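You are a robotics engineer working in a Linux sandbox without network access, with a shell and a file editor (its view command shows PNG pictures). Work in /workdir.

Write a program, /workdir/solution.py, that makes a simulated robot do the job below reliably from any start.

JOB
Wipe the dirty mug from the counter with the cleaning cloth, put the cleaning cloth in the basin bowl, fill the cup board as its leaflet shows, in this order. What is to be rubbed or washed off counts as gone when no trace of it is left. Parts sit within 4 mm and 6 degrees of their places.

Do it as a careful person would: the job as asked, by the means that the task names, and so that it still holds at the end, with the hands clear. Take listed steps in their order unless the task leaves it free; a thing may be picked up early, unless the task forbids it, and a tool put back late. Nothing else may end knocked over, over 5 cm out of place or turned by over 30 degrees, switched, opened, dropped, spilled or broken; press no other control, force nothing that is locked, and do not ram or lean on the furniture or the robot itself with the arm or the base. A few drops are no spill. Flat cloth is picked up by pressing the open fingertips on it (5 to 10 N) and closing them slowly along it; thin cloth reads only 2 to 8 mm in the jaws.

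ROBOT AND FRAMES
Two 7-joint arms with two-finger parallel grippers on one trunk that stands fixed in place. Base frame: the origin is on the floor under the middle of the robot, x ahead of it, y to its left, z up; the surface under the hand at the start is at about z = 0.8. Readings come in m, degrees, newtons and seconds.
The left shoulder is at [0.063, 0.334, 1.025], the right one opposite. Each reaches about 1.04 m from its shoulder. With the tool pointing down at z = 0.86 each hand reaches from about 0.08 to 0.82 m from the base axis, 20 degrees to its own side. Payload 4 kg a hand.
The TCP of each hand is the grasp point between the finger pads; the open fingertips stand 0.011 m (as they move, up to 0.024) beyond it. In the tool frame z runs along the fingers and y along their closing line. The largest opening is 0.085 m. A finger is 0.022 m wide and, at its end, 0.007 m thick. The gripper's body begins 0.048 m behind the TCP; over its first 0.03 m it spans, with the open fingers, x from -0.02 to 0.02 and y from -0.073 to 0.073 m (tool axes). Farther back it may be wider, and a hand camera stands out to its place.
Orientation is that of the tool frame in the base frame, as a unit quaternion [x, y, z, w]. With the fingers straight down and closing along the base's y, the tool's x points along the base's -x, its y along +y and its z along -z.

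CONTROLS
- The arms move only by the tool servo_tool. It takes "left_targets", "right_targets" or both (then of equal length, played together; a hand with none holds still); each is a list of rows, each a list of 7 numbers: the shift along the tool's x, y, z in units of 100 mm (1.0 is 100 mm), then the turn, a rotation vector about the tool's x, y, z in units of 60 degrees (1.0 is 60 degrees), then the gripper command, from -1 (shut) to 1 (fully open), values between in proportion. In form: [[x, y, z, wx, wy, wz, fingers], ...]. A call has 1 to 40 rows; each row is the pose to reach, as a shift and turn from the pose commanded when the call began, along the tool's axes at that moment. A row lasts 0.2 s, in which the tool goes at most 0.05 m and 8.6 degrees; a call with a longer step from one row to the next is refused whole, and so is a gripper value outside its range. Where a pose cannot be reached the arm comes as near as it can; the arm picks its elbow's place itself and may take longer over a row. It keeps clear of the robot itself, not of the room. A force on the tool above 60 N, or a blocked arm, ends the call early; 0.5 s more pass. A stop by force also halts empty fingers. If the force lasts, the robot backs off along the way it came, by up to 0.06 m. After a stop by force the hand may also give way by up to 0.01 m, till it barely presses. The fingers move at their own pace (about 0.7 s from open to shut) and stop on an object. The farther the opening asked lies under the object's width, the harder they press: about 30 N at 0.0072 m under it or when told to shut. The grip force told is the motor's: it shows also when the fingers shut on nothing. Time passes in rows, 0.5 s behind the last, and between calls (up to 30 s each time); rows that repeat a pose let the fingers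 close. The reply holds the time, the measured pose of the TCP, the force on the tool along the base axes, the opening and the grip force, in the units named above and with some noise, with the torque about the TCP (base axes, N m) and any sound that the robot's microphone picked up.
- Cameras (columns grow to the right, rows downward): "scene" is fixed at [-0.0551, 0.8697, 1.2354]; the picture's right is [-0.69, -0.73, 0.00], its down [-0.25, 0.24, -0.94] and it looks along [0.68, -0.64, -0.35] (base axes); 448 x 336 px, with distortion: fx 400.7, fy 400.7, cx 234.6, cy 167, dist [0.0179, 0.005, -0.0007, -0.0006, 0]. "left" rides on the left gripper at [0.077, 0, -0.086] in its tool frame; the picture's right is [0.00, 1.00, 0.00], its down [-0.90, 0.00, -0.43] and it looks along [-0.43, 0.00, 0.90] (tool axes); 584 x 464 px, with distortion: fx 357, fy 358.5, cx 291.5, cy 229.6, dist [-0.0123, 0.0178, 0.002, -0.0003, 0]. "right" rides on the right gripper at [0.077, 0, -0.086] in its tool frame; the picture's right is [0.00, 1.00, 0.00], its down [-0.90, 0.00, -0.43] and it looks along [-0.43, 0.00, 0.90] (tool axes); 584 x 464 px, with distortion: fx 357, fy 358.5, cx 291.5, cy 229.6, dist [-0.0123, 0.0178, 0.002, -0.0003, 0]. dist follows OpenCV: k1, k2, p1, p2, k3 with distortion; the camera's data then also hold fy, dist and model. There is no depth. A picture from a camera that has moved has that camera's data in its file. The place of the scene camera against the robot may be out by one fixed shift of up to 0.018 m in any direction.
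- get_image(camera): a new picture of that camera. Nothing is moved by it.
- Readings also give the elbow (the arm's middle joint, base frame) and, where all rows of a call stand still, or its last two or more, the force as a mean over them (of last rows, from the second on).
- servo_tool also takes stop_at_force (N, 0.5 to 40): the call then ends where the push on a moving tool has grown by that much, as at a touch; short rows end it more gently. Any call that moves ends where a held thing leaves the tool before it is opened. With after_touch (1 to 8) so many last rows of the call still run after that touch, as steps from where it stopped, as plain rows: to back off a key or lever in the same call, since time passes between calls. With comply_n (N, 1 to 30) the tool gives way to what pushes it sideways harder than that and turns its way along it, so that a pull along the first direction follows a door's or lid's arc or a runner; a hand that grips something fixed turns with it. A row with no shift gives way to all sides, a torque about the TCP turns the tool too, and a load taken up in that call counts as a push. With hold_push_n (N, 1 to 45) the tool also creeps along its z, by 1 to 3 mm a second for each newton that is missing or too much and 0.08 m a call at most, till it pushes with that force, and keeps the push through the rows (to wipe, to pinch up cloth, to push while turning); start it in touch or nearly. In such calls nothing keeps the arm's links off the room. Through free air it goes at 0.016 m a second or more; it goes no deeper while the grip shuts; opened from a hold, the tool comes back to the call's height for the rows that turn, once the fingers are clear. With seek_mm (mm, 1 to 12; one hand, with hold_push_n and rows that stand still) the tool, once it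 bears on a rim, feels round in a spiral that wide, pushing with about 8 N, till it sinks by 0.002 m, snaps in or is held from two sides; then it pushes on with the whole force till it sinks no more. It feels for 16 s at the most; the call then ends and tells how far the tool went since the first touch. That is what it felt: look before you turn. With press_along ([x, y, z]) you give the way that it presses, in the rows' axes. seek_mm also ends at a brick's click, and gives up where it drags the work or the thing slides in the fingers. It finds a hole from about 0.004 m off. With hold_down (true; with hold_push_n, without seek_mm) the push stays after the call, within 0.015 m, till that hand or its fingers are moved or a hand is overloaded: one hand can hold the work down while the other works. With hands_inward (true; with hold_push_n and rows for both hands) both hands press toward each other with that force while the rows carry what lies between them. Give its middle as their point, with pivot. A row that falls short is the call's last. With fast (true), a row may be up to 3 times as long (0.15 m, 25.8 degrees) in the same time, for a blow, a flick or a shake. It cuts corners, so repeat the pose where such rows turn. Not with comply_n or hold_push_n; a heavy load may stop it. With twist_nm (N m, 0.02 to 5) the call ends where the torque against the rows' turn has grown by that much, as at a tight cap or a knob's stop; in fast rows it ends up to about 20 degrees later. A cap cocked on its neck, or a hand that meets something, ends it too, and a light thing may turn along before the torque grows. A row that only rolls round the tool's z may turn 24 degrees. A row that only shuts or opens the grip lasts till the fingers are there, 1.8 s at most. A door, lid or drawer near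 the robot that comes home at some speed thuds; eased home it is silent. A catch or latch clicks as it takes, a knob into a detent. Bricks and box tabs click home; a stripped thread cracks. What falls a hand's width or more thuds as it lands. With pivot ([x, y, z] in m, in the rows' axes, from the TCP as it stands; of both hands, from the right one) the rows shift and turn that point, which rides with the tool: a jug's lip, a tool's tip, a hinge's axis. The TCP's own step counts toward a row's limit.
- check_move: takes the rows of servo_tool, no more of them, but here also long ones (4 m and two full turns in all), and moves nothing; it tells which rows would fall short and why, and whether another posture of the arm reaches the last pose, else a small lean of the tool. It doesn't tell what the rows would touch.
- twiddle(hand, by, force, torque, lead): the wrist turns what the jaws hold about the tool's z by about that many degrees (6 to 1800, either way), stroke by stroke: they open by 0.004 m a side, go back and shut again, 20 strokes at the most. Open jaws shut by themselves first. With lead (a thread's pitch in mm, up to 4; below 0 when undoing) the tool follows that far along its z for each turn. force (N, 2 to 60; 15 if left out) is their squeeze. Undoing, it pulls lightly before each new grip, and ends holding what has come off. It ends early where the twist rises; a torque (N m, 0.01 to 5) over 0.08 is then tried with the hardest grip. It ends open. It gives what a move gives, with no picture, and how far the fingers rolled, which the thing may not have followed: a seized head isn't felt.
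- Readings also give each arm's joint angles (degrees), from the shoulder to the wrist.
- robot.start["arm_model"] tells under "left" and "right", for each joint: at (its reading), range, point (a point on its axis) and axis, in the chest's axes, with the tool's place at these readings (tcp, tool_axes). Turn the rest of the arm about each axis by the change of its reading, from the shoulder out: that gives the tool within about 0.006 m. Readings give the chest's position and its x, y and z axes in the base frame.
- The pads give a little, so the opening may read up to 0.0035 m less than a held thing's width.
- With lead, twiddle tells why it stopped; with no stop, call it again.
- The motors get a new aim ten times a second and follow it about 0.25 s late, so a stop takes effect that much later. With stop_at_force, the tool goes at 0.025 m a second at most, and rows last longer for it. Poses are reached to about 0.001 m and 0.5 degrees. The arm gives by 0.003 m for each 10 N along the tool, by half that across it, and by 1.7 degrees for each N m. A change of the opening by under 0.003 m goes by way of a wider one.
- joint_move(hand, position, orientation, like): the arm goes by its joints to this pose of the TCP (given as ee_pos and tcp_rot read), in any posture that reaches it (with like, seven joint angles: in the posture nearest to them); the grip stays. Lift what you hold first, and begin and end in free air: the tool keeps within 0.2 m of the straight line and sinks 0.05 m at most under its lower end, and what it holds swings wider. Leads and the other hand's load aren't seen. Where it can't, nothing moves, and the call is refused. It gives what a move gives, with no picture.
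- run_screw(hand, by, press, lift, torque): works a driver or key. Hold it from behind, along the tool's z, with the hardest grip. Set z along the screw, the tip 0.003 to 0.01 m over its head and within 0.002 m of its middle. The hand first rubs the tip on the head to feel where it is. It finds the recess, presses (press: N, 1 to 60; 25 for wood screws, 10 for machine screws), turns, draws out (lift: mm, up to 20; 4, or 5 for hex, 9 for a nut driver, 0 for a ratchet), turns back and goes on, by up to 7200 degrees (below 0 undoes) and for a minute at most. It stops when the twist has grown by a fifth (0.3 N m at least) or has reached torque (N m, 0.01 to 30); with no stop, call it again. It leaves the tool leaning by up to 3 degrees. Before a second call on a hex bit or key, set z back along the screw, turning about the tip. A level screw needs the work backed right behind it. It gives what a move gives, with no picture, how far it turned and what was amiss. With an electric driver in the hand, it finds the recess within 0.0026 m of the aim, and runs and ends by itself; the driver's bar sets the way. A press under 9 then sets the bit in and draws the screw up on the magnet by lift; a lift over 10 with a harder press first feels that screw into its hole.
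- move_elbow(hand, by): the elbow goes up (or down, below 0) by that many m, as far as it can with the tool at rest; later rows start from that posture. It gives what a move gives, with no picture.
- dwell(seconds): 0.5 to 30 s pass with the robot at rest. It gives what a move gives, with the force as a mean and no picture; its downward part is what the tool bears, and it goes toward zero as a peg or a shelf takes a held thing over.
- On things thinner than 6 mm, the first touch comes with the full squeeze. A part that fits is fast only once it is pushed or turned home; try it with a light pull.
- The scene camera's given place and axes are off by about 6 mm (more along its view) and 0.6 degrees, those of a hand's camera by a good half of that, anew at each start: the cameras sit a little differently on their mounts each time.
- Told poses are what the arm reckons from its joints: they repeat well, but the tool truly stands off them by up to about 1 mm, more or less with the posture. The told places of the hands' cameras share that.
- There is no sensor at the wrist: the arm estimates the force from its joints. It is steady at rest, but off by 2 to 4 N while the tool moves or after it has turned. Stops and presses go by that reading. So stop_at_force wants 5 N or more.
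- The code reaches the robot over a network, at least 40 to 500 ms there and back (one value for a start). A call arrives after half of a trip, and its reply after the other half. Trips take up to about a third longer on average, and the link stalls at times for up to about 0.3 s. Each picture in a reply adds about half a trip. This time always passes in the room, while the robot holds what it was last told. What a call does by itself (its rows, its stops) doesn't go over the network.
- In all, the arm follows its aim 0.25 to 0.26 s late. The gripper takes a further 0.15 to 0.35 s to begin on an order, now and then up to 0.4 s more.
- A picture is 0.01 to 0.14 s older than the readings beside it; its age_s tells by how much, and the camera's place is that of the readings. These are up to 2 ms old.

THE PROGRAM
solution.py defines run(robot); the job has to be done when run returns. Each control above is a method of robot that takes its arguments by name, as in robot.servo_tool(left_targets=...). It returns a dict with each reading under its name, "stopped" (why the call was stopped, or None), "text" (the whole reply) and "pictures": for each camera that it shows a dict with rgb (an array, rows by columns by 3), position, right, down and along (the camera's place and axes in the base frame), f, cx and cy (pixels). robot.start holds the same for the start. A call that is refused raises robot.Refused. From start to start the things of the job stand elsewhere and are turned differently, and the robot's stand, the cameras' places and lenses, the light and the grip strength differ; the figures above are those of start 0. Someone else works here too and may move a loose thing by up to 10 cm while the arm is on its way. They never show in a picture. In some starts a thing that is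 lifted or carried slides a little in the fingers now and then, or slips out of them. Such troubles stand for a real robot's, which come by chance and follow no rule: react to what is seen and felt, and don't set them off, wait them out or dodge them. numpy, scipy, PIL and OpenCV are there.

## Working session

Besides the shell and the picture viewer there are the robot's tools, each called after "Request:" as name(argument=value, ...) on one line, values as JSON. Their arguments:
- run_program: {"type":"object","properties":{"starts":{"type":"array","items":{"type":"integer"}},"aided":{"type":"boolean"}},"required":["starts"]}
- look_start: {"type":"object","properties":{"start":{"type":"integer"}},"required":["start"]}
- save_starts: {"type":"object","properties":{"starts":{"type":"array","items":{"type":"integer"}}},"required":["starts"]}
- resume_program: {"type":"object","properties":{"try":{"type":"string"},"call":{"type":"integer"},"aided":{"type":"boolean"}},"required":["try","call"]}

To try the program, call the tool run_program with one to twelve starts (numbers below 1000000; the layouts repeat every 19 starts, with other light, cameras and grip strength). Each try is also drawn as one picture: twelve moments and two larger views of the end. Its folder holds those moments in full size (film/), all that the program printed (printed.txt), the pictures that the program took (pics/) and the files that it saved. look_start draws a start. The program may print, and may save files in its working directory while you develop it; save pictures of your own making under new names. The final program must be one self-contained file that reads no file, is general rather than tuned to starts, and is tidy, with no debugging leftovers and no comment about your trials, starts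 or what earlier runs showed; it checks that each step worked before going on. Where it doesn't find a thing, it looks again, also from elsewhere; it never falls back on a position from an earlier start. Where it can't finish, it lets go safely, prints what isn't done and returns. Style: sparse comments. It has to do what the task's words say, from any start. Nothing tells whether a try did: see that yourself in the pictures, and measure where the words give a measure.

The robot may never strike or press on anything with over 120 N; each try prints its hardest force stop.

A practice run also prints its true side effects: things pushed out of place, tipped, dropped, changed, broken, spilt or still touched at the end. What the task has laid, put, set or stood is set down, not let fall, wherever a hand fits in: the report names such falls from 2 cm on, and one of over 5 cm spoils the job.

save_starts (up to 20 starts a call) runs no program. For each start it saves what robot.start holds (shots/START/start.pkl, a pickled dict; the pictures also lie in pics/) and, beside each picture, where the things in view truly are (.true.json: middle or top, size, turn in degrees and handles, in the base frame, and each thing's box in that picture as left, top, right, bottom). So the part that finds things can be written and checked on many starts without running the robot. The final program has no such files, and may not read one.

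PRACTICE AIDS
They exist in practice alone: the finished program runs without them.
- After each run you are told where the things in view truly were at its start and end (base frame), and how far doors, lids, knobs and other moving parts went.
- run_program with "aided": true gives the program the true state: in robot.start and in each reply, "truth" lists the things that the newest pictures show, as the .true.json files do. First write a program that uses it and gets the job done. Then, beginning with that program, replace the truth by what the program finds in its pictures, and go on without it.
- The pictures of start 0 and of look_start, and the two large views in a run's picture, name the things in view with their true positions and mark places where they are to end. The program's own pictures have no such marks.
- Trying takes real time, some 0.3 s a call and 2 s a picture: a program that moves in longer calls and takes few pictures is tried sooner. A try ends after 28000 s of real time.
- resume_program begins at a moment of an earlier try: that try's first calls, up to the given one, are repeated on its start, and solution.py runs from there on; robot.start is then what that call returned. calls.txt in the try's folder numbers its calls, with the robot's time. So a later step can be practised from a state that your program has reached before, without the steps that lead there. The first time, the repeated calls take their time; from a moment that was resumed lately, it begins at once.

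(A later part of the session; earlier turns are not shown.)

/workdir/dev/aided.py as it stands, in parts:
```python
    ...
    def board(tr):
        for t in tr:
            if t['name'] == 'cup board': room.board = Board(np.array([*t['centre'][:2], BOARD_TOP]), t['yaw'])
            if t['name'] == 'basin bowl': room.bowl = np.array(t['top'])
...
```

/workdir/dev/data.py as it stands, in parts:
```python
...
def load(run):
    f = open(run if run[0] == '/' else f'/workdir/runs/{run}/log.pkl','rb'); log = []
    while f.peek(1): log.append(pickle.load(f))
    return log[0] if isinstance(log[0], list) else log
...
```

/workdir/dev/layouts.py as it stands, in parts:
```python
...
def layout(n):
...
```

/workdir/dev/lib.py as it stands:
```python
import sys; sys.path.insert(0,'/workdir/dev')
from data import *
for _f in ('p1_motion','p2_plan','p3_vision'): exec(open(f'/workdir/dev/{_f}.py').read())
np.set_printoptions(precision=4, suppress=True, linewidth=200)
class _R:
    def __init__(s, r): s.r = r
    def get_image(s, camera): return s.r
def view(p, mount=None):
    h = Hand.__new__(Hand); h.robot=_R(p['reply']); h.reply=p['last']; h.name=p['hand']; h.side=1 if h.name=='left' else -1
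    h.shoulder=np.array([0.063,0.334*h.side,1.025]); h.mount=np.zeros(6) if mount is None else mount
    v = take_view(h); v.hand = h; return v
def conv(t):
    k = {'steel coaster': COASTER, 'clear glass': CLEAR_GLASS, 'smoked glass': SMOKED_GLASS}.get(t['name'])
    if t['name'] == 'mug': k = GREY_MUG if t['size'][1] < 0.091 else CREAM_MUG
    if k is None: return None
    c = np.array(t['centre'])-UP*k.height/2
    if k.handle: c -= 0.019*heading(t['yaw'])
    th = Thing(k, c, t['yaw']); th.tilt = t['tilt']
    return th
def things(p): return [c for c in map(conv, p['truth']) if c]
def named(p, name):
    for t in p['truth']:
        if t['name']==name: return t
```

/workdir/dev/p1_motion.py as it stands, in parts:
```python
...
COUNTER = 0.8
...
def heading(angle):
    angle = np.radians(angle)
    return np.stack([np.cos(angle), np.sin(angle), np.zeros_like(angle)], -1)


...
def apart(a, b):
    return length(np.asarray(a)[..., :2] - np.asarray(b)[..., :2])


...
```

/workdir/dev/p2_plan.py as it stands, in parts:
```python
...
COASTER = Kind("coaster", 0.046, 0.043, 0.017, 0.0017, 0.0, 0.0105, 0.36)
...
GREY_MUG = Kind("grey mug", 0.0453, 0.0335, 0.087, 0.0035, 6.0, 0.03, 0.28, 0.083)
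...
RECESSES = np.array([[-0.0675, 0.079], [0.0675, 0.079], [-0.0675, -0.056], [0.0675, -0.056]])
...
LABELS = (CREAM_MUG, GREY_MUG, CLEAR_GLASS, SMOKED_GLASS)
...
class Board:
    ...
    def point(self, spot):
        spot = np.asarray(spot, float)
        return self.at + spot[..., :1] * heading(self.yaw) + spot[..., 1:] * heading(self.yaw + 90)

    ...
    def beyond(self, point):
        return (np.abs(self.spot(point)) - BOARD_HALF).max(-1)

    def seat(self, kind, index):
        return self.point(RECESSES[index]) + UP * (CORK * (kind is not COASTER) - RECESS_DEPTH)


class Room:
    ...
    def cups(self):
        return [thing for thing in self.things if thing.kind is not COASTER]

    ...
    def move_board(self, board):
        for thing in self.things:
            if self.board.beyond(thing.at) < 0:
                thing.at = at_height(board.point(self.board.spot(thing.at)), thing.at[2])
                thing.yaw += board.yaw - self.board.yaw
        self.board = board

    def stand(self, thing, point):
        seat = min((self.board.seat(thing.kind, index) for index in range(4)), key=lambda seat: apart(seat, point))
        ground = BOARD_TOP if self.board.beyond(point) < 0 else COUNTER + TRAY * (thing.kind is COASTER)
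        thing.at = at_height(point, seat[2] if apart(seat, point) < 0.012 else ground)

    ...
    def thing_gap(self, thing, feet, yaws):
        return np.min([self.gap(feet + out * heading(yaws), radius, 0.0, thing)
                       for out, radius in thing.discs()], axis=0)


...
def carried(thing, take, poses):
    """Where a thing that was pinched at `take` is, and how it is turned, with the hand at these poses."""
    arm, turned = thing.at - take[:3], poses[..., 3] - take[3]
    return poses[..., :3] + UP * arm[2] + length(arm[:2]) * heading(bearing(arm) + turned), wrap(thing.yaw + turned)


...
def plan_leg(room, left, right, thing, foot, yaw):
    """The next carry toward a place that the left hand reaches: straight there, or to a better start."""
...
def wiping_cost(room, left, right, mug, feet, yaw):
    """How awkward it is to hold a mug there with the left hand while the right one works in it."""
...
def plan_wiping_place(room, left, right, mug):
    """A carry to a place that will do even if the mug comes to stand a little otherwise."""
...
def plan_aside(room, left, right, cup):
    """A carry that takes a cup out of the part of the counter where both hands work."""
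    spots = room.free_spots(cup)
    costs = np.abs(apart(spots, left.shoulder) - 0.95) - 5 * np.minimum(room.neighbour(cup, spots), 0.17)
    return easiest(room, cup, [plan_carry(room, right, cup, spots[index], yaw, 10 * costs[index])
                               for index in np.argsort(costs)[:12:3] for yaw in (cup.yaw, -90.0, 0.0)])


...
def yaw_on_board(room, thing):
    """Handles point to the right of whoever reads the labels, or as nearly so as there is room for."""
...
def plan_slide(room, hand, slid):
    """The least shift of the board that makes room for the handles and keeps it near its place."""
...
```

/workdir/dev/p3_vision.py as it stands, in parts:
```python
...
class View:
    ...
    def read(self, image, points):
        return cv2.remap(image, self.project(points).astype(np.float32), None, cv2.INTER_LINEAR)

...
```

```bash
cd /workdir && cat dev/p3_vision.py; cat dev/build.sh; cat dev/logger.py
```

```text
DIRECTIONS, CIRCLE = np.arange(0.0, 180.0, 10.0), np.arange(2.0, 360.0, 5.0)
LIFTS = (-0.0055, 0.0, 0.0055)


def grid(middle, half, step):
    x, y = (np.arange(-n, n + 1) * step for n in np.round(np.broadcast_to(half, 2) / step))
    return middle + np.stack(np.broadcast_arrays(x[:, None], y, 0.0), -1)


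def polar(middle, radii, angles=CIRCLE):
    return middle + np.asarray(radii)[:, None] * heading(angles)[:, None]


def peak(scores):
    return np.unravel_index(np.argmax(scores), np.shape(scores))


def tones(rgb):
    """Brightness and warmth, on a scale on which the grain is about even."""
    red, green, blue = np.moveaxis(np.log(rgb + 20), -1, 0)
    return np.stack([(red + green + blue) / 3, (red - blue) / 3], -1)


def seat(picture, mount):
    """The true place and axes of a camera that sits on its hand a little otherwise than it is told to."""
    told = np.array([picture[key] for key in ("right", "down", "along")], float)
    return picture["position"] + mount[:3] @ told, Rotation.from_rotvec(mount[3:]).as_matrix() @ told


def take_view(hand):
    pose, half = hand.measured(), hand.gap / 2
    tip = FINGERTIP - 7 * half ** 2
    finger = [(half - 0.004, tip + 0.002), (half + 0.012, tip + 0.002),
              (half - 0.004, tip - 0.06), (half + 0.036, tip - 0.06)]
    knuckle = [(half + 0.03, tip - 0.04), (0.08, -0.06), (0.01, -0.06), (half, tip - 0.04)]
    parts = np.array([[[x, side * y, z] for y, z in part for x in (-0.014, 0.014)]
                      for part in (finger, knuckle) for side in (1, -1)])
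    picture = hand.robot.get_image(camera=hand.name)["pictures"][hand.name]
    return View(picture, hand.mount, pose[:3] + parts @ axes(pose).T)


class View:
    """A hand camera's picture, to be read at points of the room."""

    def __init__(self, picture, mount, fingers):
        self.picture, self.mount, self.fingers = picture, mount, fingers
        self.lens, self.frame = seat(picture, mount)
        self.rgb = np.asarray(picture["rgb"], np.float32)
        self.clear = np.full(self.rgb.shape[:2], 255, np.uint8)
        for part in fingers:
            self.hide(part)
        self.past_fingers = self.clear.copy()

    def project(self, points):
        picture, local = self.picture, (points - self.lens) @ self.frame.T
        x, y = np.moveaxis(local[..., :2] / np.maximum(local[..., 2:], 0.01), -1, 0)
        k1, k2, p1, p2, k3 = picture["dist"]
        square = np.minimum(x * x + y * y, 1.5)
        stretch = 1 + square * (k1 + square * (k2 + square * k3)) + 2 * (p1 * y + p2 * x)
        return np.stack([picture["f"] * (x * stretch + p2 * square) + picture["cx"],
                         picture["fy"] * (y * stretch + p1 * square) + picture["cy"]], -1)

    def read(self, image, points):
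        return cv2.remap(image, self.project(points).astype(np.float32), None, cv2.INTER_LINEAR)

    def colours(self, points):
        return self.read(self.rgb, points)

    def sees(self, points):
        return self.read(self.clear, points) == 255

    def hide(self, points):
        cv2.fillConvexPoly(self.clear, cv2.convexHull(self.project(points).reshape(-1, 2).astype(np.int32)), 0)

    def hide_things(self, things):
        for thing in things:
            self.hide(np.array([polar(end, [thing.kind.radius + 0.008]) for end in (thing.at, thing.top)]))
        return self

    @cached_property
    def plan_view(self):
        """The picture that the camera would take looking straight down: its corner's slopes and its pixels."""
        step = 1 / self.picture["f"]
        points = grid(self.lens - UP, 1.3, 10 * step)
        seen = points[self.sees(points)]
        points = grid((seen.min(0) + seen.max(0)) / 2, np.ptp(seen[:, :2], axis=0) / 2 + 10 * step, step)
        return (points[0, 0] - self.lens)[:2], self.project(points).astype(np.float32)

    def from_above(self, image):
        return cv2.remap(image, self.plan_view[1], None, cv2.INTER_LINEAR)

    @cached_property
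    def edges(self):
        """For each direction, how clearly a sharp edge lies across it, from 0 to 255 whatever its contrast."""
        seen = ndimage.binary_erosion(self.from_above(self.past_fingers) == 255, iterations=6)
        image, spots, energy = tones(self.from_above(self.rgb)), grid(np.zeros(3), 11, 1.0), []
        for angle in DIRECTIONS:
            across, along = spots @ heading(angle), spots @ heading(angle + 90)
            slope = cv2.filter2D(image, -1, across * np.exp(-0.5 * (across / 1.2) ** 2 - 0.5 * (along / 5) ** 2))
            energy.append(slope[..., 0] ** 2 + slope[..., 1] ** 2)
        grain = np.median([layer[seen][::7] for layer in energy[::3]]) + 1e-9
        edges = np.empty((len(energy), *seen.shape), np.uint8)
        for index, layer in enumerate(energy):
            sharp = np.maximum(layer - 0.8 * cv2.GaussianBlur(layer * seen, (0, 0), 5), 0) * seen
            edges[index] = 255 * sharp / (layer + 4 * (energy[index - len(energy) // 2] + grain))
        return edges

    def in_plan(self, points):
        slopes = (points[..., :2] - self.lens[:2]) / (self.lens[2] - points[..., 2:])
        return (slopes - self.plan_view[0]) * self.picture["f"]

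    def edge_at(self, points, normals):
        layers = np.broadcast_to(np.round(normals / 10) % len(DIRECTIONS), points.shape[:-1])
        where = [layers, *np.moveaxis(self.in_plan(points), -1, 0)]
        return ndimage.map_coordinates(self.edges, where, np.float32, order=1) / 255

    def rings(self, middles, radii):
        """For a level ring round each point: the mean edge on it, and the share of it that is in sight."""
        scale = self.picture["f"] / (self.lens[2] - middles[0, 0, 2])
        shifts = np.round(polar(0, radii)[..., :2] * scale).astype(int)
        reach, (rows, columns) = np.abs(shifts).max(), self.edges.shape[1:]
        clear = np.pad(self.from_above(self.clear) == 255, reach)
        edges = np.pad(self.edges, ((0, 0), (reach, reach), (reach, reach))) * clear
        total = np.zeros((2, rows, columns), np.float32)
        for angle, spots in zip(CIRCLE, shifts + reach):
            windows = [np.s_[i:i + rows, j:j + columns] for i, j in spots]
            layer = edges[round(angle / 10) % len(DIRECTIONS)]
            total[0] += np.maximum(layer[windows[0]], layer[windows[-1]])
            total[1] += clear[windows[0]]
        total[0] /= 255
        where = self.in_plan(middles)[..., ::-1].astype(np.float32)
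        return np.maximum([cv2.remap(part, where, None, cv2.INTER_CUBIC) for part in total], 0) / len(CIRCLE)


def ring_scores(views, middles, *radii):
    edge, sight = sum(view.rings(middles, radii) for view in views)
    return edge / (sight + 0.2)


def vessel_scores(views, kind, feet):
    """How well rim and floor show over each point, at the best of the heights by which it may be out."""
    return np.max([0.65 * ring_scores(views, feet + UP * (lift + kind.height), kind.radius, kind.radius - kind.wall)
                   + 0.35 * ring_scores(views, feet + UP * (lift + CORK), kind.floor) for lift in LIFTS], axis=0)


def find_bowl(view, near, within):
    """The middle of the basin's floor, from the round plug in it."""
    spots = grid(near + PLUG, within, 0.001)
    scores = ring_scores([view], spots, PLUG_RADIUS)
    return spots[peak(scores)] - PLUG, scores.max()


def board_outline():
    """Points on the edges of the board and its recesses, with the directions across these edges."""
    spots = [middle + RECESS_RADIUS * heading(CIRCLE[::2])[:, :2] for middle in RECESSES]
    normals = [CIRCLE[::2]] * len(RECESSES)
    for angle in (0.0, 90.0, 180.0, 270.0):
        spots.append((heading(angle) + np.linspace(-0.9, 0.9, 36)[:, None] * heading(angle + 90))[:, :2] * BOARD_HALF)
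        normals.append(np.full(36, angle))
    return np.vstack(spots), np.hstack(normals)


def board_edges(view, board, within):
    """The clearest edge near each point of the outline, how clear it is, and whether it is in sight."""
    spots, normals = board_outline()
    offsets = np.linspace(-within, within, 41)
    points = polar(board.point(spots)[:, None], offsets, normals + board.yaw)
    edges = view.edge_at(points, normals[:, None] + board.yaw) * (1 - 0.5 * (offsets / within) ** 2)
    seen = view.sees(points).all(1)
    return points[np.arange(len(points)), edges.argmax(1)], seen * edges.max(1), seen


def fit_board(views, board, within, calibrate=False):
    """The board's pose that fits the views best and, if asked for, how the camera sits on the hand."""
    spots, normals = board_outline()
    slack = np.array([0.003] * 3 + [0.005] * 3)
    sightings = [board_edges(view, board, within) for view in views]

    def unpack(values):
        mount = values[3:] * slack if calibrate else views[0].mount
        return Board(board.at + values[:3] * [0.004, 0.004, 0], board.yaw + values[2]), mount

    def errors(values):
        guess, mount = unpack(values)
        out = [values]
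        for view, (points, clarity, _) in zip(views, sightings):
            lens, frame = seat(view.picture, mount)
            rays = (points - view.lens) @ view.frame.T @ frame
            hits = lens + rays * (BOARD_TOP - lens[2]) / rays[:, 2:]
            off = ((hits - guess.point(spots)) * heading(normals + guess.yaw)).sum(1)
            out.append(0.25 * clarity * (clarity > 0.3) * np.arcsinh(off / 0.0003))
        return np.hstack(out)

    start = [0, 0, 0, *(views[0].mount / slack if calibrate else [])]
    return unpack(least_squares(errors, start).x)


def calibrate_on_board(views, board):
    for within in (0.011, 0.004, 0.002):
        board, mount = fit_board(views, board, within, calibrate=True)
        views = [View(view.picture, mount, view.fingers) for view in views]
    return board, mount


def track_board(view, board):
    """The board's pose close to the known one, and how far the picture speaks for it (above 0) or against it."""
    for within in (0.005, 0.002):
        board = fit_board([view], board, within)[0]
    _, clarity, seen = board_edges(view, board, 0.001)
    return board, (clarity[seen] - 0.3).sum()


def find_board(view, near, within, yaws):
    step, margin = 0.003, 66
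    spots, (outline, normals) = grid(near, within + margin * step, step / 3), board_outline()
    edges = [ndimage.maximum_filter(view.edge_at(spots, angle), 5)[::3, ::3] for angle in DIRECTIONS]
    size, scores = len(edges[0]) - 2 * margin, []
    for yaw in yaws:
        corners = np.round(Board(np.zeros(3), yaw).point(outline) / step).astype(int) + margin
        layers = np.round((normals + yaw) / 10).astype(int) % len(DIRECTIONS)
        scores.append(sum(edges[layer][i:i + size, j:j + size] for (i, j, _), layer in zip(corners, layers)))
    turn, i, j = peak(scores)
    return track_board(view, Board(spots[::3, ::3][i + margin, j + margin], wrap(yaws[turn])))


def find_things(room, views, families, known):
    """One thing of each family in a hand's overviews, the clearest first, where nothing else stands."""
    feet, families, found = grid(room.worktop, (0.26, 0.75), 0.0015), list(families), []
    for view in views:
        view.hide(room.board.point((BOARD_HALF + 0.005) * [[1, 1], [1, -1], [-1, 1], [-1, -1]]))
    while families:
        views = [view.hide_things(known + found) for view in views]
        kinds = list(set(sum(families, ())))
        scores = np.array([vessel_scores(views, kind, feet) for kind in kinds])
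        for thing in known + found:
            scores[:, apart(feet, thing.at) < 0.072] = 0
        index, *spot = peak(scores)
        print("DBG found", kinds[index].name, scores.max())
        if scores.max() < kinds[index].clarity:
            raise Failed(f"a {kinds[index].name.split()[-1]} is not to be seen")
        found.append(Thing(kinds[index], feet[tuple(spot)].copy()))
        families.remove(next(family for family in families if kinds[index] in family))
    return found


def tell_apart(views, cups):
    for family in (MUGS, GLASSES):
        pair = [cup for cup in cups if cup.kind in family]
        pair.sort(key=lambda cup: shade(min(views, key=lambda view: apart(view.lens, cup.at)), cup))
        pair[0].kind, pair[1].kind = family


def shade(view, thing):
    """How bright a vessel's inside is against what lies round it."""
    inside, outside = (view.colours(polar(thing.top, thing.kind.radius + offsets)).sum(-1)
                       for offsets in (np.linspace(-0.032, -0.004, 10), np.array([0.004, 0.008])))
    return np.median(inside) / (np.percentile(outside, 65) + 1)


def find_vessel(room, view, thing, within):
    """Where a thing stands near its known place, and how well it shows."""
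    kind, feet = thing.kind, grid(thing.at, within, 0.001)
    scores = vessel_scores([view], kind, feet) + 0.04 * (apart(feet, thing.at) < 0.012)
    for other in room.things:
        if other is not thing and (other.kind is COASTER) == (kind is COASTER):
            scores[apart(feet, other.at) < 0.06] = 0
    for recess in empty_recesses(view, room.board) if kind is COASTER else []:
        scores[apart(feet, recess) < 0.015] = 0
    return feet[peak(scores)].copy(), scores.max()


def empty_recesses(view, board):
    """A recess is as wide as a coaster, but lighter than its cork."""
    seats = [board.seat(COASTER, index) for index in range(len(RECESSES))]
    return [point for point in seats if shade(view, Thing(COASTER, point)) > 0.82]


def centre_vessel(view, thing):
    kind, feet = thing.kind, grid(thing.at, 0.004, 0.00025)

    def ring(height, least, most):
        return np.max([view.edge_at(feet[..., None, :] + UP * height + radius * heading(CIRCLE), CIRCLE).mean(-1)
                       for radius in np.arange(least, most, 0.0005)], axis=0)

    rim = ring(kind.height, kind.radius - kind.wall, kind.radius + 0.0012)
    return feet[peak(ring(CORK, kind.floor - 0.001, kind.floor + 0.0022) + rim / 2)].copy()


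def find_low_side(view, cup):
    """The way in which a cup's rim stands aside from its floor, or None if it stands upright."""
    floors = grid(cup.at + UP * CORK, 0.03, 0.001)
    scores = np.max([ring_scores([view], floors + UP * lift, cup.kind.floor) for lift in (0.0, 0.008)], axis=0)
    floor = floors[peak(scores + 0.05 * (apart(floors, cup.at) < 0.005))]
    return bearing(cup.at - floor) if apart(cup.at, floor) > 0.0055 else None


def has_slid(view, cup):
    """Whether the rim of a held cup is gone from where it was pinched, or shows better farther down."""
    kind, scores = cup.kind, []
    for drop in np.arange(-0.009, 0.031, 0.003):
        rim = polar(cup.top - UP * drop, [kind.radius, kind.radius - kind.wall])
        edges = view.edge_at(grid(0, 0.004, 0.0005)[:, :, None, None] + rim, CIRCLE[:, None]).max(-1)
        scores.append(edges[..., view.sees(rim)[:, 0]].mean(-1).max())
    return max(scores[:8]) < max(0.8 * max(scores[8:]), kind.clarity * (kind in MUGS))


def find_handle(room, view, mug):
    yaws = np.arange(-180.0, 180.0, 0.5)
    bar = polar(mug.at, HANDLE_BAR[:, 0], yaws) + UP * HANDLE_BAR[:, 1:]
    sides = [np.max([view.edge_at(bar + side * half * heading(yaws + 90)[:, None], yaws[:, None] + 90).mean(1)
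                     for half in (0.0055, 0.006, 0.0065)], axis=0) for side in (1, -1)]
    scores = ndimage.gaussian_filter1d(np.sqrt((sides[0] + 0.05) * (sides[1] + 0.05)), 1, mode="wrap")
    scores[room.gap(bar[:, 3], 0.0, 0.0, mug) < 0] = 0
    return yaws[scores.argmax()]


def find_cloth(room, view, near, within):
    """The middle of a dull, crumpled patch in the bowl or on the counter, and how creased it is."""
    spots = grid(near, within, 0.002)
    seen = ndimage.binary_erosion(view.sees(spots), iterations=4)
    light = tones(view.read(cv2.GaussianBlur(view.rgb, (0, 0), 1), spots))[..., 0]
    dull = seen & (np.abs(light - np.percentile(light, 75) + 0.5) < 0.35)
    slope = ndimage.gaussian_filter(light, 1, (1, 0)) + 1j * ndimage.gaussian_filter(light, 1, (0, 1))
    folds = dull * slope ** 2 / (np.abs(slope) ** 2 + 0.012 ** 2)
    creased = ndimage.gaussian_filter(np.abs(folds), 11) - np.abs(ndimage.gaussian_filter(folds, 11))
    creased *= room.in_bowl(spots) | (room.off_basin(spots) > 0.02)
    patches = ndimage.label(creased >= 0.4 * creased.max())[0]
    return spots[patches == patches[peak(creased)]].mean(0), creased.max()


def bare_counter(room, views):
    """Points of the counter with nothing flat lying on them, far enough from its edge to stand a cup on."""
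    spots, votes = grid(room.worktop, (0.26, 0.75), 0.005), 0
    for view in views:
        seen = view.hide_things(room.cups).sees(spots)
        tone = tones(view.read(cv2.GaussianBlur(view.rgb, (0, 0), 2), spots))
        bright = tone[..., 0] > np.percentile(tone[seen, 0], 50)
        usual = (np.abs(tone - np.median(tone[seen & bright], axis=0)) < [0.33, 0.045]).all(-1)
        votes += seen * (usual - 0.5)
    bare = votes > 0
    counter = (bare.mean(1, keepdims=True) > 0.2) & (spots[..., 0] < room.bowl[0] - TOWEL)
    for cup in room.cups:
        bare |= apart(spots, cup.at) < np.where(votes == 0, 0.085, cup.kind.radius)
    bare = ndimage.binary_closing(bare, np.ones((7, 7))) & counter
    return spots[::3, ::3][ndimage.distance_transform_edt(bare, 0.005)[::3, ::3] > 0.05]


def stain(view, mug):
    """How much browner the inside of a mug is than the light in the room, from about 0 to 1."""
    wall = polar(mug.at, np.linspace(0.035, 0.039, 12)) + UP * np.linspace(0.025, 0.06, 12)[:, None]
    mouth = wall + (view.lens - wall) * (mug.top - wall)[..., 2:] / (view.lens - wall)[..., 2:]
    seen = view.sees(wall) & (apart(mouth, mug.at) < mug.kind.radius - 0.009)
    if not seen.any():
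        raise Failed("the inside of the mug is not in sight")
    red, _, blue = view.colours(wall)[seen].mean(0) / np.percentile(view.rgb, 75, axis=(0, 1))
    return (red - blue) / (red + 0.04)
#!/bin/sh
cd /workdir
cat dev/p1_motion.py dev/p2_plan.py dev/p3_vision.py dev/p4_job.py "$@" > solution.py
python3 -m py_compile solution.py && wc -l solution.py


def dbg(x, w=''):
    print('DBG', w, x); return x
_run = run
def run(robot):
    import pickle, time, traceback
    np.set_printoptions(precision=4, suppress=True, linewidth=200, legacy='1.25')
    log = [0]; out = open('log.pkl', 'wb'); pickle.dump(('start', {}, robot.start), out)
    class Spy:
        start, Refused = robot.start, robot.Refused
        def __getattr__(self, name):
            def call(**kw):
                r = getattr(robot, name)(**kw)
                r['tag'] = '/'.join(f.name for f in traceback.extract_stack()[:-1] if f.name in Job.__dict__ and f.name not in ('persist', 'view_from', 'look', 'fill_board', 'wipe_mug'))
                log.append(0); pickle.dump((name, kw, r), out); out.flush()
                if name == 'get_image':
                    print(f"#{len(log)-1} pic {kw['camera']} {r['tag']}"); return r
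                for h in ('left', 'right'):
                    if h+'_targets' in kw or kw.get('hand') == h:
                        extra = [x[:200] for x in r['text'].split('\n') if not x.startswith(('t:', 'left_', 'right_', 'chest', 'left joints', 'right joints'))]
                        print(f"#{len(log)-1} t{r['t']:.1f}", h[0], r[h+'_ee_pos'], 'F', r[h+'_wrist_force'], 'gap', r[h+'_finger_gap'], r[h+'_grip_force'], 'q', [round(x) for x in r[h+'_joint angles']], r['tag'].split('/')[-1], 'STOP '+str(r['stopped']) if r['stopped'] else '', extra or '')
                return r
            return call
    t0 = time.time()
    try:
        _run(Spy())
    except Exception:
        print(traceback.format_exc())
    finally:
        import resource; print('peak MB', resource.getrusage(resource.RUSAGE_SELF).ru_maxrss//1024, 'cpu', round(time.process_time()))
        print('wall', round(time.time()-t0), ' '*2500+'.')
```

```bash
cd /workdir && cat dev/layouts.py; cat /tmp/t4.py; sed -n 1,60p dev/fake.py
```

```text
exec(open('/workdir/dev/lib.py').read())
import json
class _S:
    def __init__(s,n): s.start=pickle.load(open(f'/workdir/shots/{n}/start.pkl','rb'))
def layout(n):
    T={}
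    for f in glob.glob(f'/workdir/shots/{n}/pics/*.true.json'):
        for t in json.load(open(f))['things']: T[t['name'], tuple(t.get('centre', ()))] = t
    p={'truth':list(T.values())}; room=Room(); room.things=things(p); room.bowl=np.array(named(p,'basin bowl')['top']) if named(p,'basin bowl') else np.array(named(p,'towel')['centre'])+[0.198,0.014,-0.013]
    b=named(p,'cup board'); room.board=Board(np.array([*b['centre'][:2],BOARD_TOP]),b['yaw'])
    C=sorted([t.at for t in room.things if t.kind is COASTER and t.at[2]>0.802],key=lambda a:a[1]); tray=Board((C[0]+C[-1])/2,bearing(C[-1]-C[0])); t={'size':[0.465,0.125]}
    g=grid(room.worktop,(0.26,0.7),0.015).reshape(-1,3)
    room.bare=g[(g[:,0]<room.bowl[0]-TOWEL-0.05)&(g[:,0]>room.bowl[0]-0.59+0.05)&(g[:,1]>room.bowl[1]-0.6)&((np.abs(tray.spot(g))-np.array(t['size'][:2])/2).max(1)>0.055)&(g[:,1]<room.bowl[1]+0.2)]
    r=_S(n); return room,Hand(r,'left'),Hand(r,'right')
exec(open('/workdir/dev/layouts.py').read())
bare=pickle.load(open('/workdir/dev/bare.pkl','rb'))
for n in range(int(sys.argv[1]),19,2):
    room,L,R=layout(n)
    if n in bare: room.bare=bare[n]
    room.move_board(Board(room.board.at+plan_slide(room,L,np.zeros(3)),room.board.yaw))
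    th = sorted(room.things, key=lambda thing: (thing.kind is not COASTER, not thing.kind.handle, -thing.at[1]))
    rec = sorted(range(4), key=lambda index: -room.board.point(RECESSES[index])[0])+[LABELS.index(c.kind) for c in th[4:]]
    out=[]
    for t,i in zip(th,rec):
        for k in range(3):
            p=plan_leg(room,L,R,t,room.board.seat(t.kind,i),yaw_on_board(room,t))
            if p is None: out.append('NONE'); break
            h=p.route[:,2].max()-p.take[2]+t.at[2]-COUNTER
            at,t.yaw=carried(t,p.take,p.put); room.stand(t,at); out.append(f"{p.hand.name[0]}{p.cost:.1f}/t{p.take[4]:.0f}"+('HIGH' if h>0.07 else ''))
            if room.board.beyond(t.at)<0: break
    print(n,*out,flush=True)
"""kinematic stand-in with a flat-shaded camera, for dry runs: fake.py layout[:trouble,...] ..."""
exec(open('/workdir/dev/layouts.py').read())
import runpy, os
Rot = Rotation
class Fake:
    class Refused(Exception): pass
    def __init__(s, n, troubles):
        s.room, _, _ = layout(n); s.rng = np.random.default_rng(n); s.troubles = troubles
        s.start = pickle.load(open(f'/workdir/shots/{n}/start.pkl','rb')); s.cam = s.start['pictures']; s.start['pictures'] = {}
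        s.s = dict(s.start); s.s['text'] = ''; s.held = {}; s.cloth = s.room.bowl+[-0.11,-0.382,-0.013]; s.dirt = 1.0; s.lifts = 0
        s.tray = np.array([t.at for t in s.room.things if t.kind is COASTER and t.at[2] > 0.802]); s.board0 = s.room.board.at
    def get_image(s, camera):
        R = Rot.from_quat(s.s[camera+'_tcp_rot']); pic = dict(s.cam[camera]); room = s.room; a = np.radians(25.5)
        pic.update(position=s.s[camera+'_ee_pos']+R.apply(LENS), right=R.apply([0,1,0]), down=R.apply([-np.cos(a),0,-np.sin(a)]), along=R.apply([-np.sin(a),0,np.cos(a)]))
        v = View(pic, np.array([.002,-.002,.003,.004,-.003,.005]), []); im = np.full(v.rgb.shape, (40,40,40), np.uint8)
        def fill(P, c):
            P = np.array(P).reshape(-1,3); loc = (P-v.lens)@v.frame.T; P = P[loc[:,2] > 0.02]
            if len(P) > 2: cv2.fillConvexPoly(im, cv2.convexHull((v.project(P)*16).astype(np.int32)), [int(x) for x in c], cv2.LINE_AA, 4)
        b = at_height(room.bowl, .8)
        fill(grid(b-[0.2,0,0],(0.39,0.7),0.01), (130,110,75)); fill(grid(room.bowl+[.035,0,0],(.22,.25),.01), (150,125,85)); fill(polar(room.bowl+PLUG,[.03]), (30,30,30))
        B = room.board; fill(B.point(grid(np.zeros(3),BOARD_HALF,.01)[...,:2]), (110,70,25))
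        for r in RECESSES: fill(polar(B.point(r),[.048]), (90,55,20))
        for t in sorted(room.things, key=lambda t: (t.kind is not COASTER, -apart(t.at, v.lens))):
            k = t.kind; c = np.array({COASTER:(58,38,20),GREY_MUG:(40,36,28),CREAM_MUG:(190,165,120),SMOKED_GLASS:(90,76,52),CLEAR_GLASS:(165,140,96)}[k])
            if k.handle: fill([t.at+o*heading(t.yaw)+w*heading(t.yaw+90)+UP*z for o,z in ((.04,.07),(.083,.06)) for w in (-.006,.006)], c)
            fill([polar(t.at,[k.floor]),polar(t.top,[k.radius])], c*0.95); fill(polar(t.top,[k.radius]), c*1.1)
            fill(polar(t.top,[k.radius-k.wall]), (2+16*s.dirt,2+6*s.dirt,2) if k is GREY_MUG else c*0.85)
            if apart(t.at, v.lens) < 0.1 or not k.handle: fill(polar(t.at+UP*CORK,[k.floor]), c*1.05)
        g = np.random.default_rng(1); getattr(s, 'inmug', 0) or fill(s.cloth+heading(np.arange(0.,360,72))*.07, (75,60,40))
        for i in range(0 if getattr(s, 'inmug', 0) else 150):
            p = s.cloth+heading(g.uniform(0,360))*.06*g.uniform()**.5; fill(p+g.normal(size=(3,3))*[.008,.008,0], np.array((75,60,40))*g.uniform(.7,1.2))
        pic['rgb'] = np.clip(cv2.GaussianBlur(im.astype(np.float32),(0,0),.8)+s.rng.normal(size=im.shape)*1.2,0,255).astype(np.uint8)
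        return dict(pictures={camera: pic}, stopped=None)
    def joint_move(s, hand, position, orientation, like):
        s.s[hand+'_ee_pos'] = position; s.s[hand+'_tcp_rot'] = orientation; s.s[hand+'_joint angles'] = like; s.s['t'] += 6; s.s['stopped'] = None; return dict(s.s)
    def trouble(s, name):
        if name in s.troubles: s.troubles.remove(name); print('!!!! TROUBLE', name); return True
    def servo_tool(s, **kw):
        room = s.room; s.s['stopped'] = None
        for h in ('left','right'):
            rows = kw.get(h+'_targets')
            if not rows: continue
            a = np.array([[0]*7]+rows); assert len(rows) <= 40 and np.abs(a[:,6]).max() <= 1
            r = Rot.from_rotvec(a[:,3:6]*60, degrees=True); d = (r[:-1].inv()*r[1:]).as_rotvec(degrees=True); st = length(np.diff(a[:,:3],axis=0))
            assert st.max() <= 0.5 and (length(d) <= np.where((st < 1e-6) & (length(d[:,:2]) < 1e-3), 24, 8.6)).all(), (st, d)
            t = s.held.get(h); n = len(rows); slip = False
            if t is not None and st.sum() > 0.5:
                s.lifts += 1
                if s.trouble(f'slip{s.lifts}'): n = n//2; slip = True; s.s['stopped'] = 'slip'
            p0 = np.array(s.s[h+'_ee_pos']); R0 = Rot.from_quat(s.s[h+'_tcp_rot']); p = p0+R0.apply(a[n,:3]/10); R = R0*r[n]
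            s.s[h+'_ee_pos'] = p.round(4).tolist(); s.s[h+'_tcp_rot'] = R.as_quat().tolist(); g = (a[-1,6]+1)*0.0425; s.s['t'] += 0.2*n+0.8
            tip = p+R.apply([0,0,.01]); w = 0.0002
            if t == 'cloth': s.cloth = p-UP*.05; s.dirt = max(0, s.dirt-(p[2] < .87)*length(d).sum()/3000); w = .01
            elif t == 'board': room.move_board(Board(room.board.at+(p-p0)*[1,1,0], room.board.yaw)); w = .044
            elif t == 'handle': w = .0124
            elif t: dR = R*R0.inv(); t.at = p+dR.apply(t.at-p0); t.yaw += dR.as_euler('ZXY',degrees=True)[0]; w = .0051
            if t is not None and (g > w or slip):
                if t == 'cloth': s.cloth = at_height(s.cloth, .843 if room.in_bowl(s.cloth) else .815); s.inmug = any(apart(s.cloth, c.at) < .03 for c in room.cups)
                elif isinstance(t, Thing): z = t.at[2]; room.stand(t, t.at); print('---- released', t.kind.name, 'drop', round(z-t.at[2],4))
                s.held[h] = None; w = .0002
```

```bash
cd /workdir && dev/build.sh dev/logger.py && cat > dev/stress.py <<'EOF'
exec(open('/workdir/dev/layouts.py').read())
bare=pickle.load(open('/workdir/dev/bare.pkl','rb'))
def apply(room,t,p):
    at,t.yaw=carried(t,p.take,p.put); room.stand(t,at)
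def disturb(room,t,rng):
    for _ in range(200):
        at=t.at+heading(rng.uniform(0,360))*rng.uniform(0.03,0.1); yaw=t.yaw+rng.uniform(-20,20)
        if room.thing_gap(t,at,yaw)>0.004 and apart(room.bare,at).min()<0.012 and room.board.beyond(at)>0.06:
            t.at,t.yaw=at,yaw; return True
def sim(n,seed):
    rng=np.random.default_rng(seed*100+n)
    room,L,R=layout(n); room.bare=bare[n]; out=[]
    for t in room.cups: t.at=t.at+rng.normal(size=3)*[.002,.002,0]; t.yaw+=rng.normal()*2
    mug=next(t for t in room.things if t.kind is GREY_MUG)
    if seed: 
        t=mug if seed%2 else room.cups[rng.integers(4)]
        out.append(('moved '+t.kind.name) if disturb(room,t,rng) else 'unmoved')
    for limit in (1.5,12,12,12):
        c=wiping_cost(room,L,R,mug,mug.at,mug.yaw)
        if c<limit: out.append(f'wipe{c:.1f}'); break
        p=plan_wiping_place(room,L,R,mug)
        if p: apply(room,mug,p); out.append(f'W{p.hand.name[0]}{p.cost:.1f}')
        else:
            cup=min((c for c in room.cups if c is not mug),key=lambda c:apart(c.at,L.shoulder)); p=plan_aside(room,L,R,cup)
            if p is None: out.append('NOASIDE '+cup.kind.name); break
            a=cup.at; apply(room,cup,p); out.append(f'ASIDE {cup.kind.name} {apart(a,cup.at):.2f}')
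    else: out.append('NOROOM')
    room.move_board(Board(room.board.at+plan_slide(room,L,np.zeros(3)),room.board.yaw))
    th = sorted(room.things, key=lambda thing: (thing.kind is not COASTER, not thing.kind.handle, -thing.at[1]))
    rec = sorted(range(4), key=lambda index: -room.board.point(RECESSES[index])[0])+[LABELS.index(c.kind) for c in th[4:]]
    for t,i in zip(th,rec):
        if t.kind is COASTER and seed: room.stand(t,room.board.seat(t.kind,i)); continue
        for k in range(3):
            p=plan_leg(room,L,R,t,room.board.seat(t.kind,i),yaw_on_board(room,t))
            if p is None: out.append('NONE '+t.kind.name); room.stand(t,room.board.seat(t.kind,i)); break
            h=p.route[:,2].max()-p.take[2]+t.at[2]-COUNTER
            apply(room,t,p); out.append(f"{p.hand.name[0]}{p.cost:.1f}/t{p.take[4]:.0f}"+('HIGH' if h>0.07 else ''))
            if room.board.beyond(t.at)<0: break
    print(n,seed,*out,flush=True)
for seed in eval(sys.argv[2]):
    for n in eval(sys.argv[1]): sim(n,seed)
EOF
(time python3 dev/stress.py "range(0,19,2)" "[0]" > /tmp/s0.txt 2>&1) 2>&1 | grep real & python3 dev/stress.py "range(1,19,2)" "[0]" > /tmp/s1.txt 2>&1; wait; cat /tmp/s0.txt /tmp/s1.txt
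```

```text
1364 solution.py
real	0m40.622s
0 0 Wr10.4 wipe4.5 l0.0/t0 l0.1/t0 l0.0/t0 l0.0/t0 l0.3/t0 l3.0/t14 l0.9/t0 l2.1/t27
2 0 Wr9.6 wipe2.9 l0.2/t0 l0.2/t0 l0.0/t0 l0.0/t0 l1.3/t0 r2.8/t0 l0.4/t0 l1.9/t27 r2.0/t0 l0.0/t0
4 0 Wr7.6 wipe1.7 l0.9/t8 l0.7/t0 l0.0/t0 l0.0/t0 l0.5/t0 r3.1/t0 l0.8/t0 r2.1/t0 l0.0/t0 r2.0/t0 l0.0/t0
6 0 Wr10.1 wipe4.2 l1.0/t8 l0.1/t0 l0.0/t0 l0.0/t0 l0.4/t0 r3.0/t0 l0.8/t0 r2.1/t0 l0.1/t0 r2.0/t0 l0.0/t0
8 0 Wl5.6 wipe1.2 l0.0/t0 l0.0/t0 l0.1/t0 l0.2/t0 l0.7/t0 l0.7/t0 l0.1/t0 r2.0/t0 l0.0/t0
10 0 Wr2.8 wipe1.1 l0.1/t0 l0.1/t0 l0.0/t0 l0.0/t0 l0.5/t0 r2.8/t0 l0.3/t0 l2.3/t27 r2.0/t0 l0.0/t0
12 0 Wr5.9 wipe1.7 l0.1/t0 l0.1/t0 l0.0/t0 l0.0/t0 l1.1/t0 r2.8/t0 l0.4/t0 l1.4/t20 l2.2/t27
14 0 Wr3.0 wipe1.1 l0.3/t0 l0.5/t0 l0.0/t0 l0.0/t0 l0.5/t0 l2.2/t0 l1.4/t20 l1.4/t20
16 0 Wr2.5 wipe1.0 l0.8/t8 l0.8/t8 l0.0/t0 l0.0/t0 l0.8/t0 r3.1/t0 l0.7/t0 l1.9/t27 r2.1/t0 l0.1/t0
18 0 Wr4.7 wipe0.9 l0.1/t0 l0.4/t0 l0.0/t0 l0.0/t0 l0.3/t0 l0.7/t0 l1.2/t14 l1.8/t20
1 0 Wr4.2 wipe1.0 l1.2/t14 l1.4/t14 l0.0/t0 l0.0/t0 l1.5/t14 r4.0/t0 l1.5/t14 r2.1/t0 l0.1/t0 r2.2/t0 l0.2/t0
3 0 Wr2.7 wipe1.0 l0.0/t0 l0.1/t0 l0.1/t0 l0.0/t0 l0.7/t0 l0.3/t0 l1.6/t20HIGH r2.1/t0 l0.1/t0HIGH
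5 0 Wr5.5 wipe1.7 l0.0/t0 l0.1/t0 l0.0/t0 l0.0/t0 l0.9/t0 l0.4/t0 l1.4/t20 r2.0/t0 l0.0/t0
7 0 Wr7.7 wipe2.3 l0.8/t8 l1.0/t14 l0.0/t0 l0.0/t0 l0.9/t0 r3.1/t0 l0.7/t0 l1.4/t20 l1.5/t20
9 0 Wr6.9 wipe1.8 l0.9/t8 l0.9/t8 l0.0/t0 l0.0/t0 l1.2/t0 l0.9/t0 r2.1/t0 l0.1/t0 r2.0/t0 l0.0/t0
11 0 Wr5.0 wipe1.5 l0.0/t0 l0.1/t0 l0.0/t0 l0.0/t0 l1.2/t0 r2.8/t0 l0.4/t0 l2.1/t27 l1.1/t14
13 0 Wr2.6 wipe0.8 l0.9/t8 l0.3/t0 l0.0/t0 l0.0/t0 l0.7/t0 r2.7/t0 l0.5/t0 l0.8/t0 l2.4/t27
15 0 Wr5.0 wipe1.3 l0.3/t0 l0.2/t0 l0.0/t0 l0.0/t0 l0.6/t0 r2.7/t0 l0.4/t0 l2.2/t27 l1.6/t20
17 0 Wr4.7 wipe1.0 l0.0/t0 l0.1/t0 l0.0/t0 l0.0/t0 l1.2/t0 r2.7/t0 l0.4/t0 r2.0/t0 l0.0/t0 r2.0/t0 l0.0/t0
```

```bash
cd /workdir && python3 dev/stress.py "range(0,19,2)" "range(1,11)" > /tmp/s0.txt 2>&1 & cd /workdir; python3 dev/stress.py "range(1,19,2)" "range(1,11)" > /tmp/s1.txt 2>&1; wait; cat /tmp/s0.txt /tmp/s1.txt | wc -l; cat /tmp/s0.txt /tmp/s1.txt | grep -E "NO|ASIDE|Error|Trace"; cat /tmp/s0.txt /tmp/s1.txt | grep -c HIGH;  cat /tmp/s0.txt /tmp/s1.txt | grep -c unmoved
```

```text
190
10
3
```

```bash
cd /workdir && sed -e 's/apart(room.bare,at).min()<0.012/apart(room.bare,at).min()<0.05/' dev/stress.py > /tmp/stress2.py && sed -e 's/p=plan_wiping_place(room,L,R,mug)/p=plan_wiping_place(room,L,R,mug) if limit>2 else None/' dev/stress.py > /tmp/stress3.py
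python3 /tmp/stress2.py "range(19)" "range(11,19)" > /tmp/s0.txt 2>&1 & cd /workdir; python3 /tmp/stress3.py "range(19)" "[0]" > /tmp/s1.txt 2>&1; cat /tmp/s1.txt; python3 /tmp/stress2.py "[0,2,4,6,7]" "range(21,40)" > /tmp/s2.txt 2>&1;  wait; cat /tmp/s0.txt /tmp/s2.txt | wc -l; cat /tmp/s0.txt /tmp/s2.txt| grep -E "NO|ASIDE|Error|Trace"
```

```text
0 0 ASIDE cream mug 0.51 Wr2.2 wipe0.6 l0.0/t0 l0.1/t0 l0.0/t0 l0.0/t0 l1.3/t0 r2.3/t0 l0.3/t0 l0.9/t0 l2.1/t27
1 0 ASIDE cream mug 0.54 Wr2.1 wipe0.7 l1.2/t14 l1.4/t14 l0.0/t0 l0.0/t0 l3.5/t20 r3.5/t0 l1.5/t14 r2.1/t0 l0.1/t0 r2.2/t0 l0.2/t0
2 0 ASIDE cream mug 0.50 Wr3.2 wipe0.8 l0.2/t0 l0.2/t0 l0.0/t0 l0.0/t0 l1.9/t8 r2.7/t0 l0.2/t0 l1.9/t27 r2.0/t0 l0.0/t0
3 0 ASIDE cream mug 0.58 Wr2.0 wipe0.9 l0.0/t0 l0.1/t0 l0.1/t0 l0.0/t0 l0.1/t0 r2.7/t0 l0.6/t0 l1.6/t20HIGH r2.1/t0 l0.1/t0HIGH
4 0 ASIDE cream mug 0.31 Wr2.5 wipe0.8 l0.9/t8 l0.7/t0 l0.0/t0 l0.0/t0 r3.1/t0 l0.8/t0 l2.0/t27 r2.1/t0 l0.0/t0 r2.0/t0 l0.0/t0
5 0 ASIDE cream mug 0.51 Wr2.2 wipe0.7 l0.0/t0 l0.1/t0 l0.0/t0 l0.0/t0 l1.6/t0 r2.4/t0 l0.3/t0 l1.4/t20 r2.0/t0 l0.0/t0
6 0 ASIDE cream mug 0.51 Wr2.4 wipe0.9 l1.0/t8 l0.1/t0 l0.0/t0 l0.0/t0 r3.1/t0 l0.8/t0 r2.4/t0 l0.4/t0 r2.1/t0 l0.1/t0 r2.0/t0 l0.0/t0
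7 0 ASIDE cream mug 0.53 wipe2.9 l0.8/t8 l1.0/t14 l0.0/t0 l0.0/t0 l0.7/t0 r2.9/t0 l0.9/t0 l1.4/t20 l1.5/t20
8 0 ASIDE cream mug 0.55 wipe2.4 l0.0/t0 l0.0/t0 l0.1/t0 l0.1/t0 l1.2/t0 r2.6/t0 l0.4/t0 l0.1/t0 r2.0/t0 l0.0/t0
9 0 ASIDE cream mug 0.51 wipe1.2 l0.9/t8 l0.9/t8 l0.0/t0 l0.0/t0 r3.1/t0 l0.8/t0 r2.8/t0 l0.8/t0 r2.1/t0 l0.1/t0 r2.0/t0 l0.0/t0
10 0 ASIDE cream mug 0.59 wipe1.0 l0.1/t0 l0.1/t0 l0.0/t0 l0.0/t0 r2.7/t0 l0.3/t0 r2.3/t0 l0.3/t0 l2.3/t27 r2.0/t0 l0.0/t0
11 0 ASIDE cream mug 0.54 Wr2.2 wipe0.7 l0.0/t0 l0.1/t0 l0.0/t0 l0.0/t0 l1.0/t0 r2.6/t0HIGH l0.3/t0 l2.1/t27 l1.1/t14
12 0 ASIDE cream mug 0.54 Wr2.4 wipe0.8 l0.1/t0 l0.1/t0 l0.0/t0 l0.0/t0 l1.3/t0 r2.6/t0 l0.3/t0 l1.4/t20 l2.2/t27
13 0 ASIDE cream mug 0.56 Wr2.1 wipe0.6 l0.9/t8 l0.3/t0 l0.0/t0 l0.0/t0 l1.9/t8 r2.8/t0HIGH l0.7/t0 l0.8/t0 l2.4/t27
14 0 ASIDE cream mug 0.54 Wr2.1 wipe0.8 l0.3/t0 l0.5/t0 l0.0/t0 l0.0/t0 l1.5/t0 r2.5/t0HIGH l0.5/t0 l1.4/t20 l1.4/t20
15 0 ASIDE cream mug 0.54 Wr2.1 wipe0.8 l0.3/t0 l0.2/t0 l0.0/t0 l0.0/t0 l1.6/t8 r2.5/t0 l0.4/t0 l2.2/t27 l1.6/t20
16 0 ASIDE cream mug 0.54 Wr2.4 wipe1.0 l0.8/t8 l0.8/t8 l0.0/t0 l0.0/t0 r3.1/t0 l0.7/t0 r2.7/t0 l0.7/t0 l1.9/t27 r2.1/t0 l0.1/t0
17 0 ASIDE cream mug 0.54 Wr2.9 wipe0.8 l0.0/t0 l0.1/t0 l0.0/t0 l0.0/t0 l1.8/t8 r2.7/t0HIGH l0.2/t0 r2.0/t0 l0.0/t0 r2.0/t0 l0.0/t0
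18 0 ASIDE cream mug 0.53 wipe3.7 l0.1/t0 l0.4/t0 l0.0/t0 l0.0/t0 l0.8/t0 r2.3/t0HIGH l0.3/t0 l1.2/t14 l1.8/t20
Still running in the background as job /tmp/bash_jobs.1000/c49225914499 (pid 7527).
```

```bash
tail -n +20 /tmp/bash_jobs.1000/c49225914499/stdout; cd /workdir; (python3 dev/fake.py 2:slip20,clear > /tmp/f1.txt 2>&1 &  python3 dev/fake.py 9:board,slip25,late > /tmp/f2.txt 2>&1; wait); grep -hE "^(Trouble|Giving|Done|!!!!|Traceback|.*Error|peak)" /tmp/f1.txt /tmp/f2.txt; tail -n 12 /tmp/f1.txt | cut -c1-200
```

```text
247
2 18 moved smoked glass ASIDE cream mug 0.49 Wr3.3 wipe0.7 l1.1/t0 r2.7/t0 l0.2/t0 l1.4/t20 r2.0/t0 l0.0/t0
0 22 moved clear glass ASIDE cream mug 0.51 Wr2.3 wipe0.6 l0.9/t0 r2.3/t0 l0.3/t0 l0.2/t0 l2.2/t27
2 32 moved cream mug ASIDE cream mug 0.46 Wr3.2 wipe0.8 l1.7/t8 r2.6/t0 l0.2/t0 l1.9/t27 r2.0/t0 l0.0/t0
!!!! TROUBLE slip20
Trouble: the cleaning cloth is not in the fingers
!!!! TROUBLE clear
Trouble: the fingers missed the clear glass
Done.
peak MB 283 cpu 85
!!!! TROUBLE board
!!!! TROUBLE slip25
Trouble: the grey mug slipped from the fingers
!!!! TROUBLE late
Trouble: the cup board has been moved
Done.
peak MB 292 cpu 105
DBG see board Board(at=array([0.6498, 0.3081, 0.82  ]), yaw=-87.35827700202353) 16.05660459458828
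DBG RESULT cream mug [ 0.0914 -0.7444  0.    ] 0.3582770020235273 None
#301 t631.4 l [0.5508, 0.2461, 0.9694] F [0.0, 0.0, 0.0] gap 0.085 0.0 q [-32, 0, 0, 100, 0, 55, 12] travel  ['']
#302 pic left place_on_board/locate
DBG locate smoked glass [0.5967 0.2379 0.818 ] 0.7112213754653931 0.17 2.842170943040401e-14 False
DBG see board Board(at=array([0.6499, 0.3072, 0.82  ]), yaw=-87.33046635764853) 18.610957067906856
DBG RESULT smoked glass [-0.4628  0.7313  0.    ] 87.33046635764856 None
#303 t634.8 l [0.45, 0.5799, 1.12] F [0.0, 0.0, 0.0] gap 0.085 0.0 q [-32, 0, 0, 100, 0, 55, 12] travel  ['']
Done.
peak MB 283 cpu 85
wall 86                                                                                                                                                                                                 
END time 635 dirt 0 cloth True board 0.029 off [1.6, 1.0, 0.9, 0.1, 1.3, 0.9, 1.0, 0.6] left over []
```

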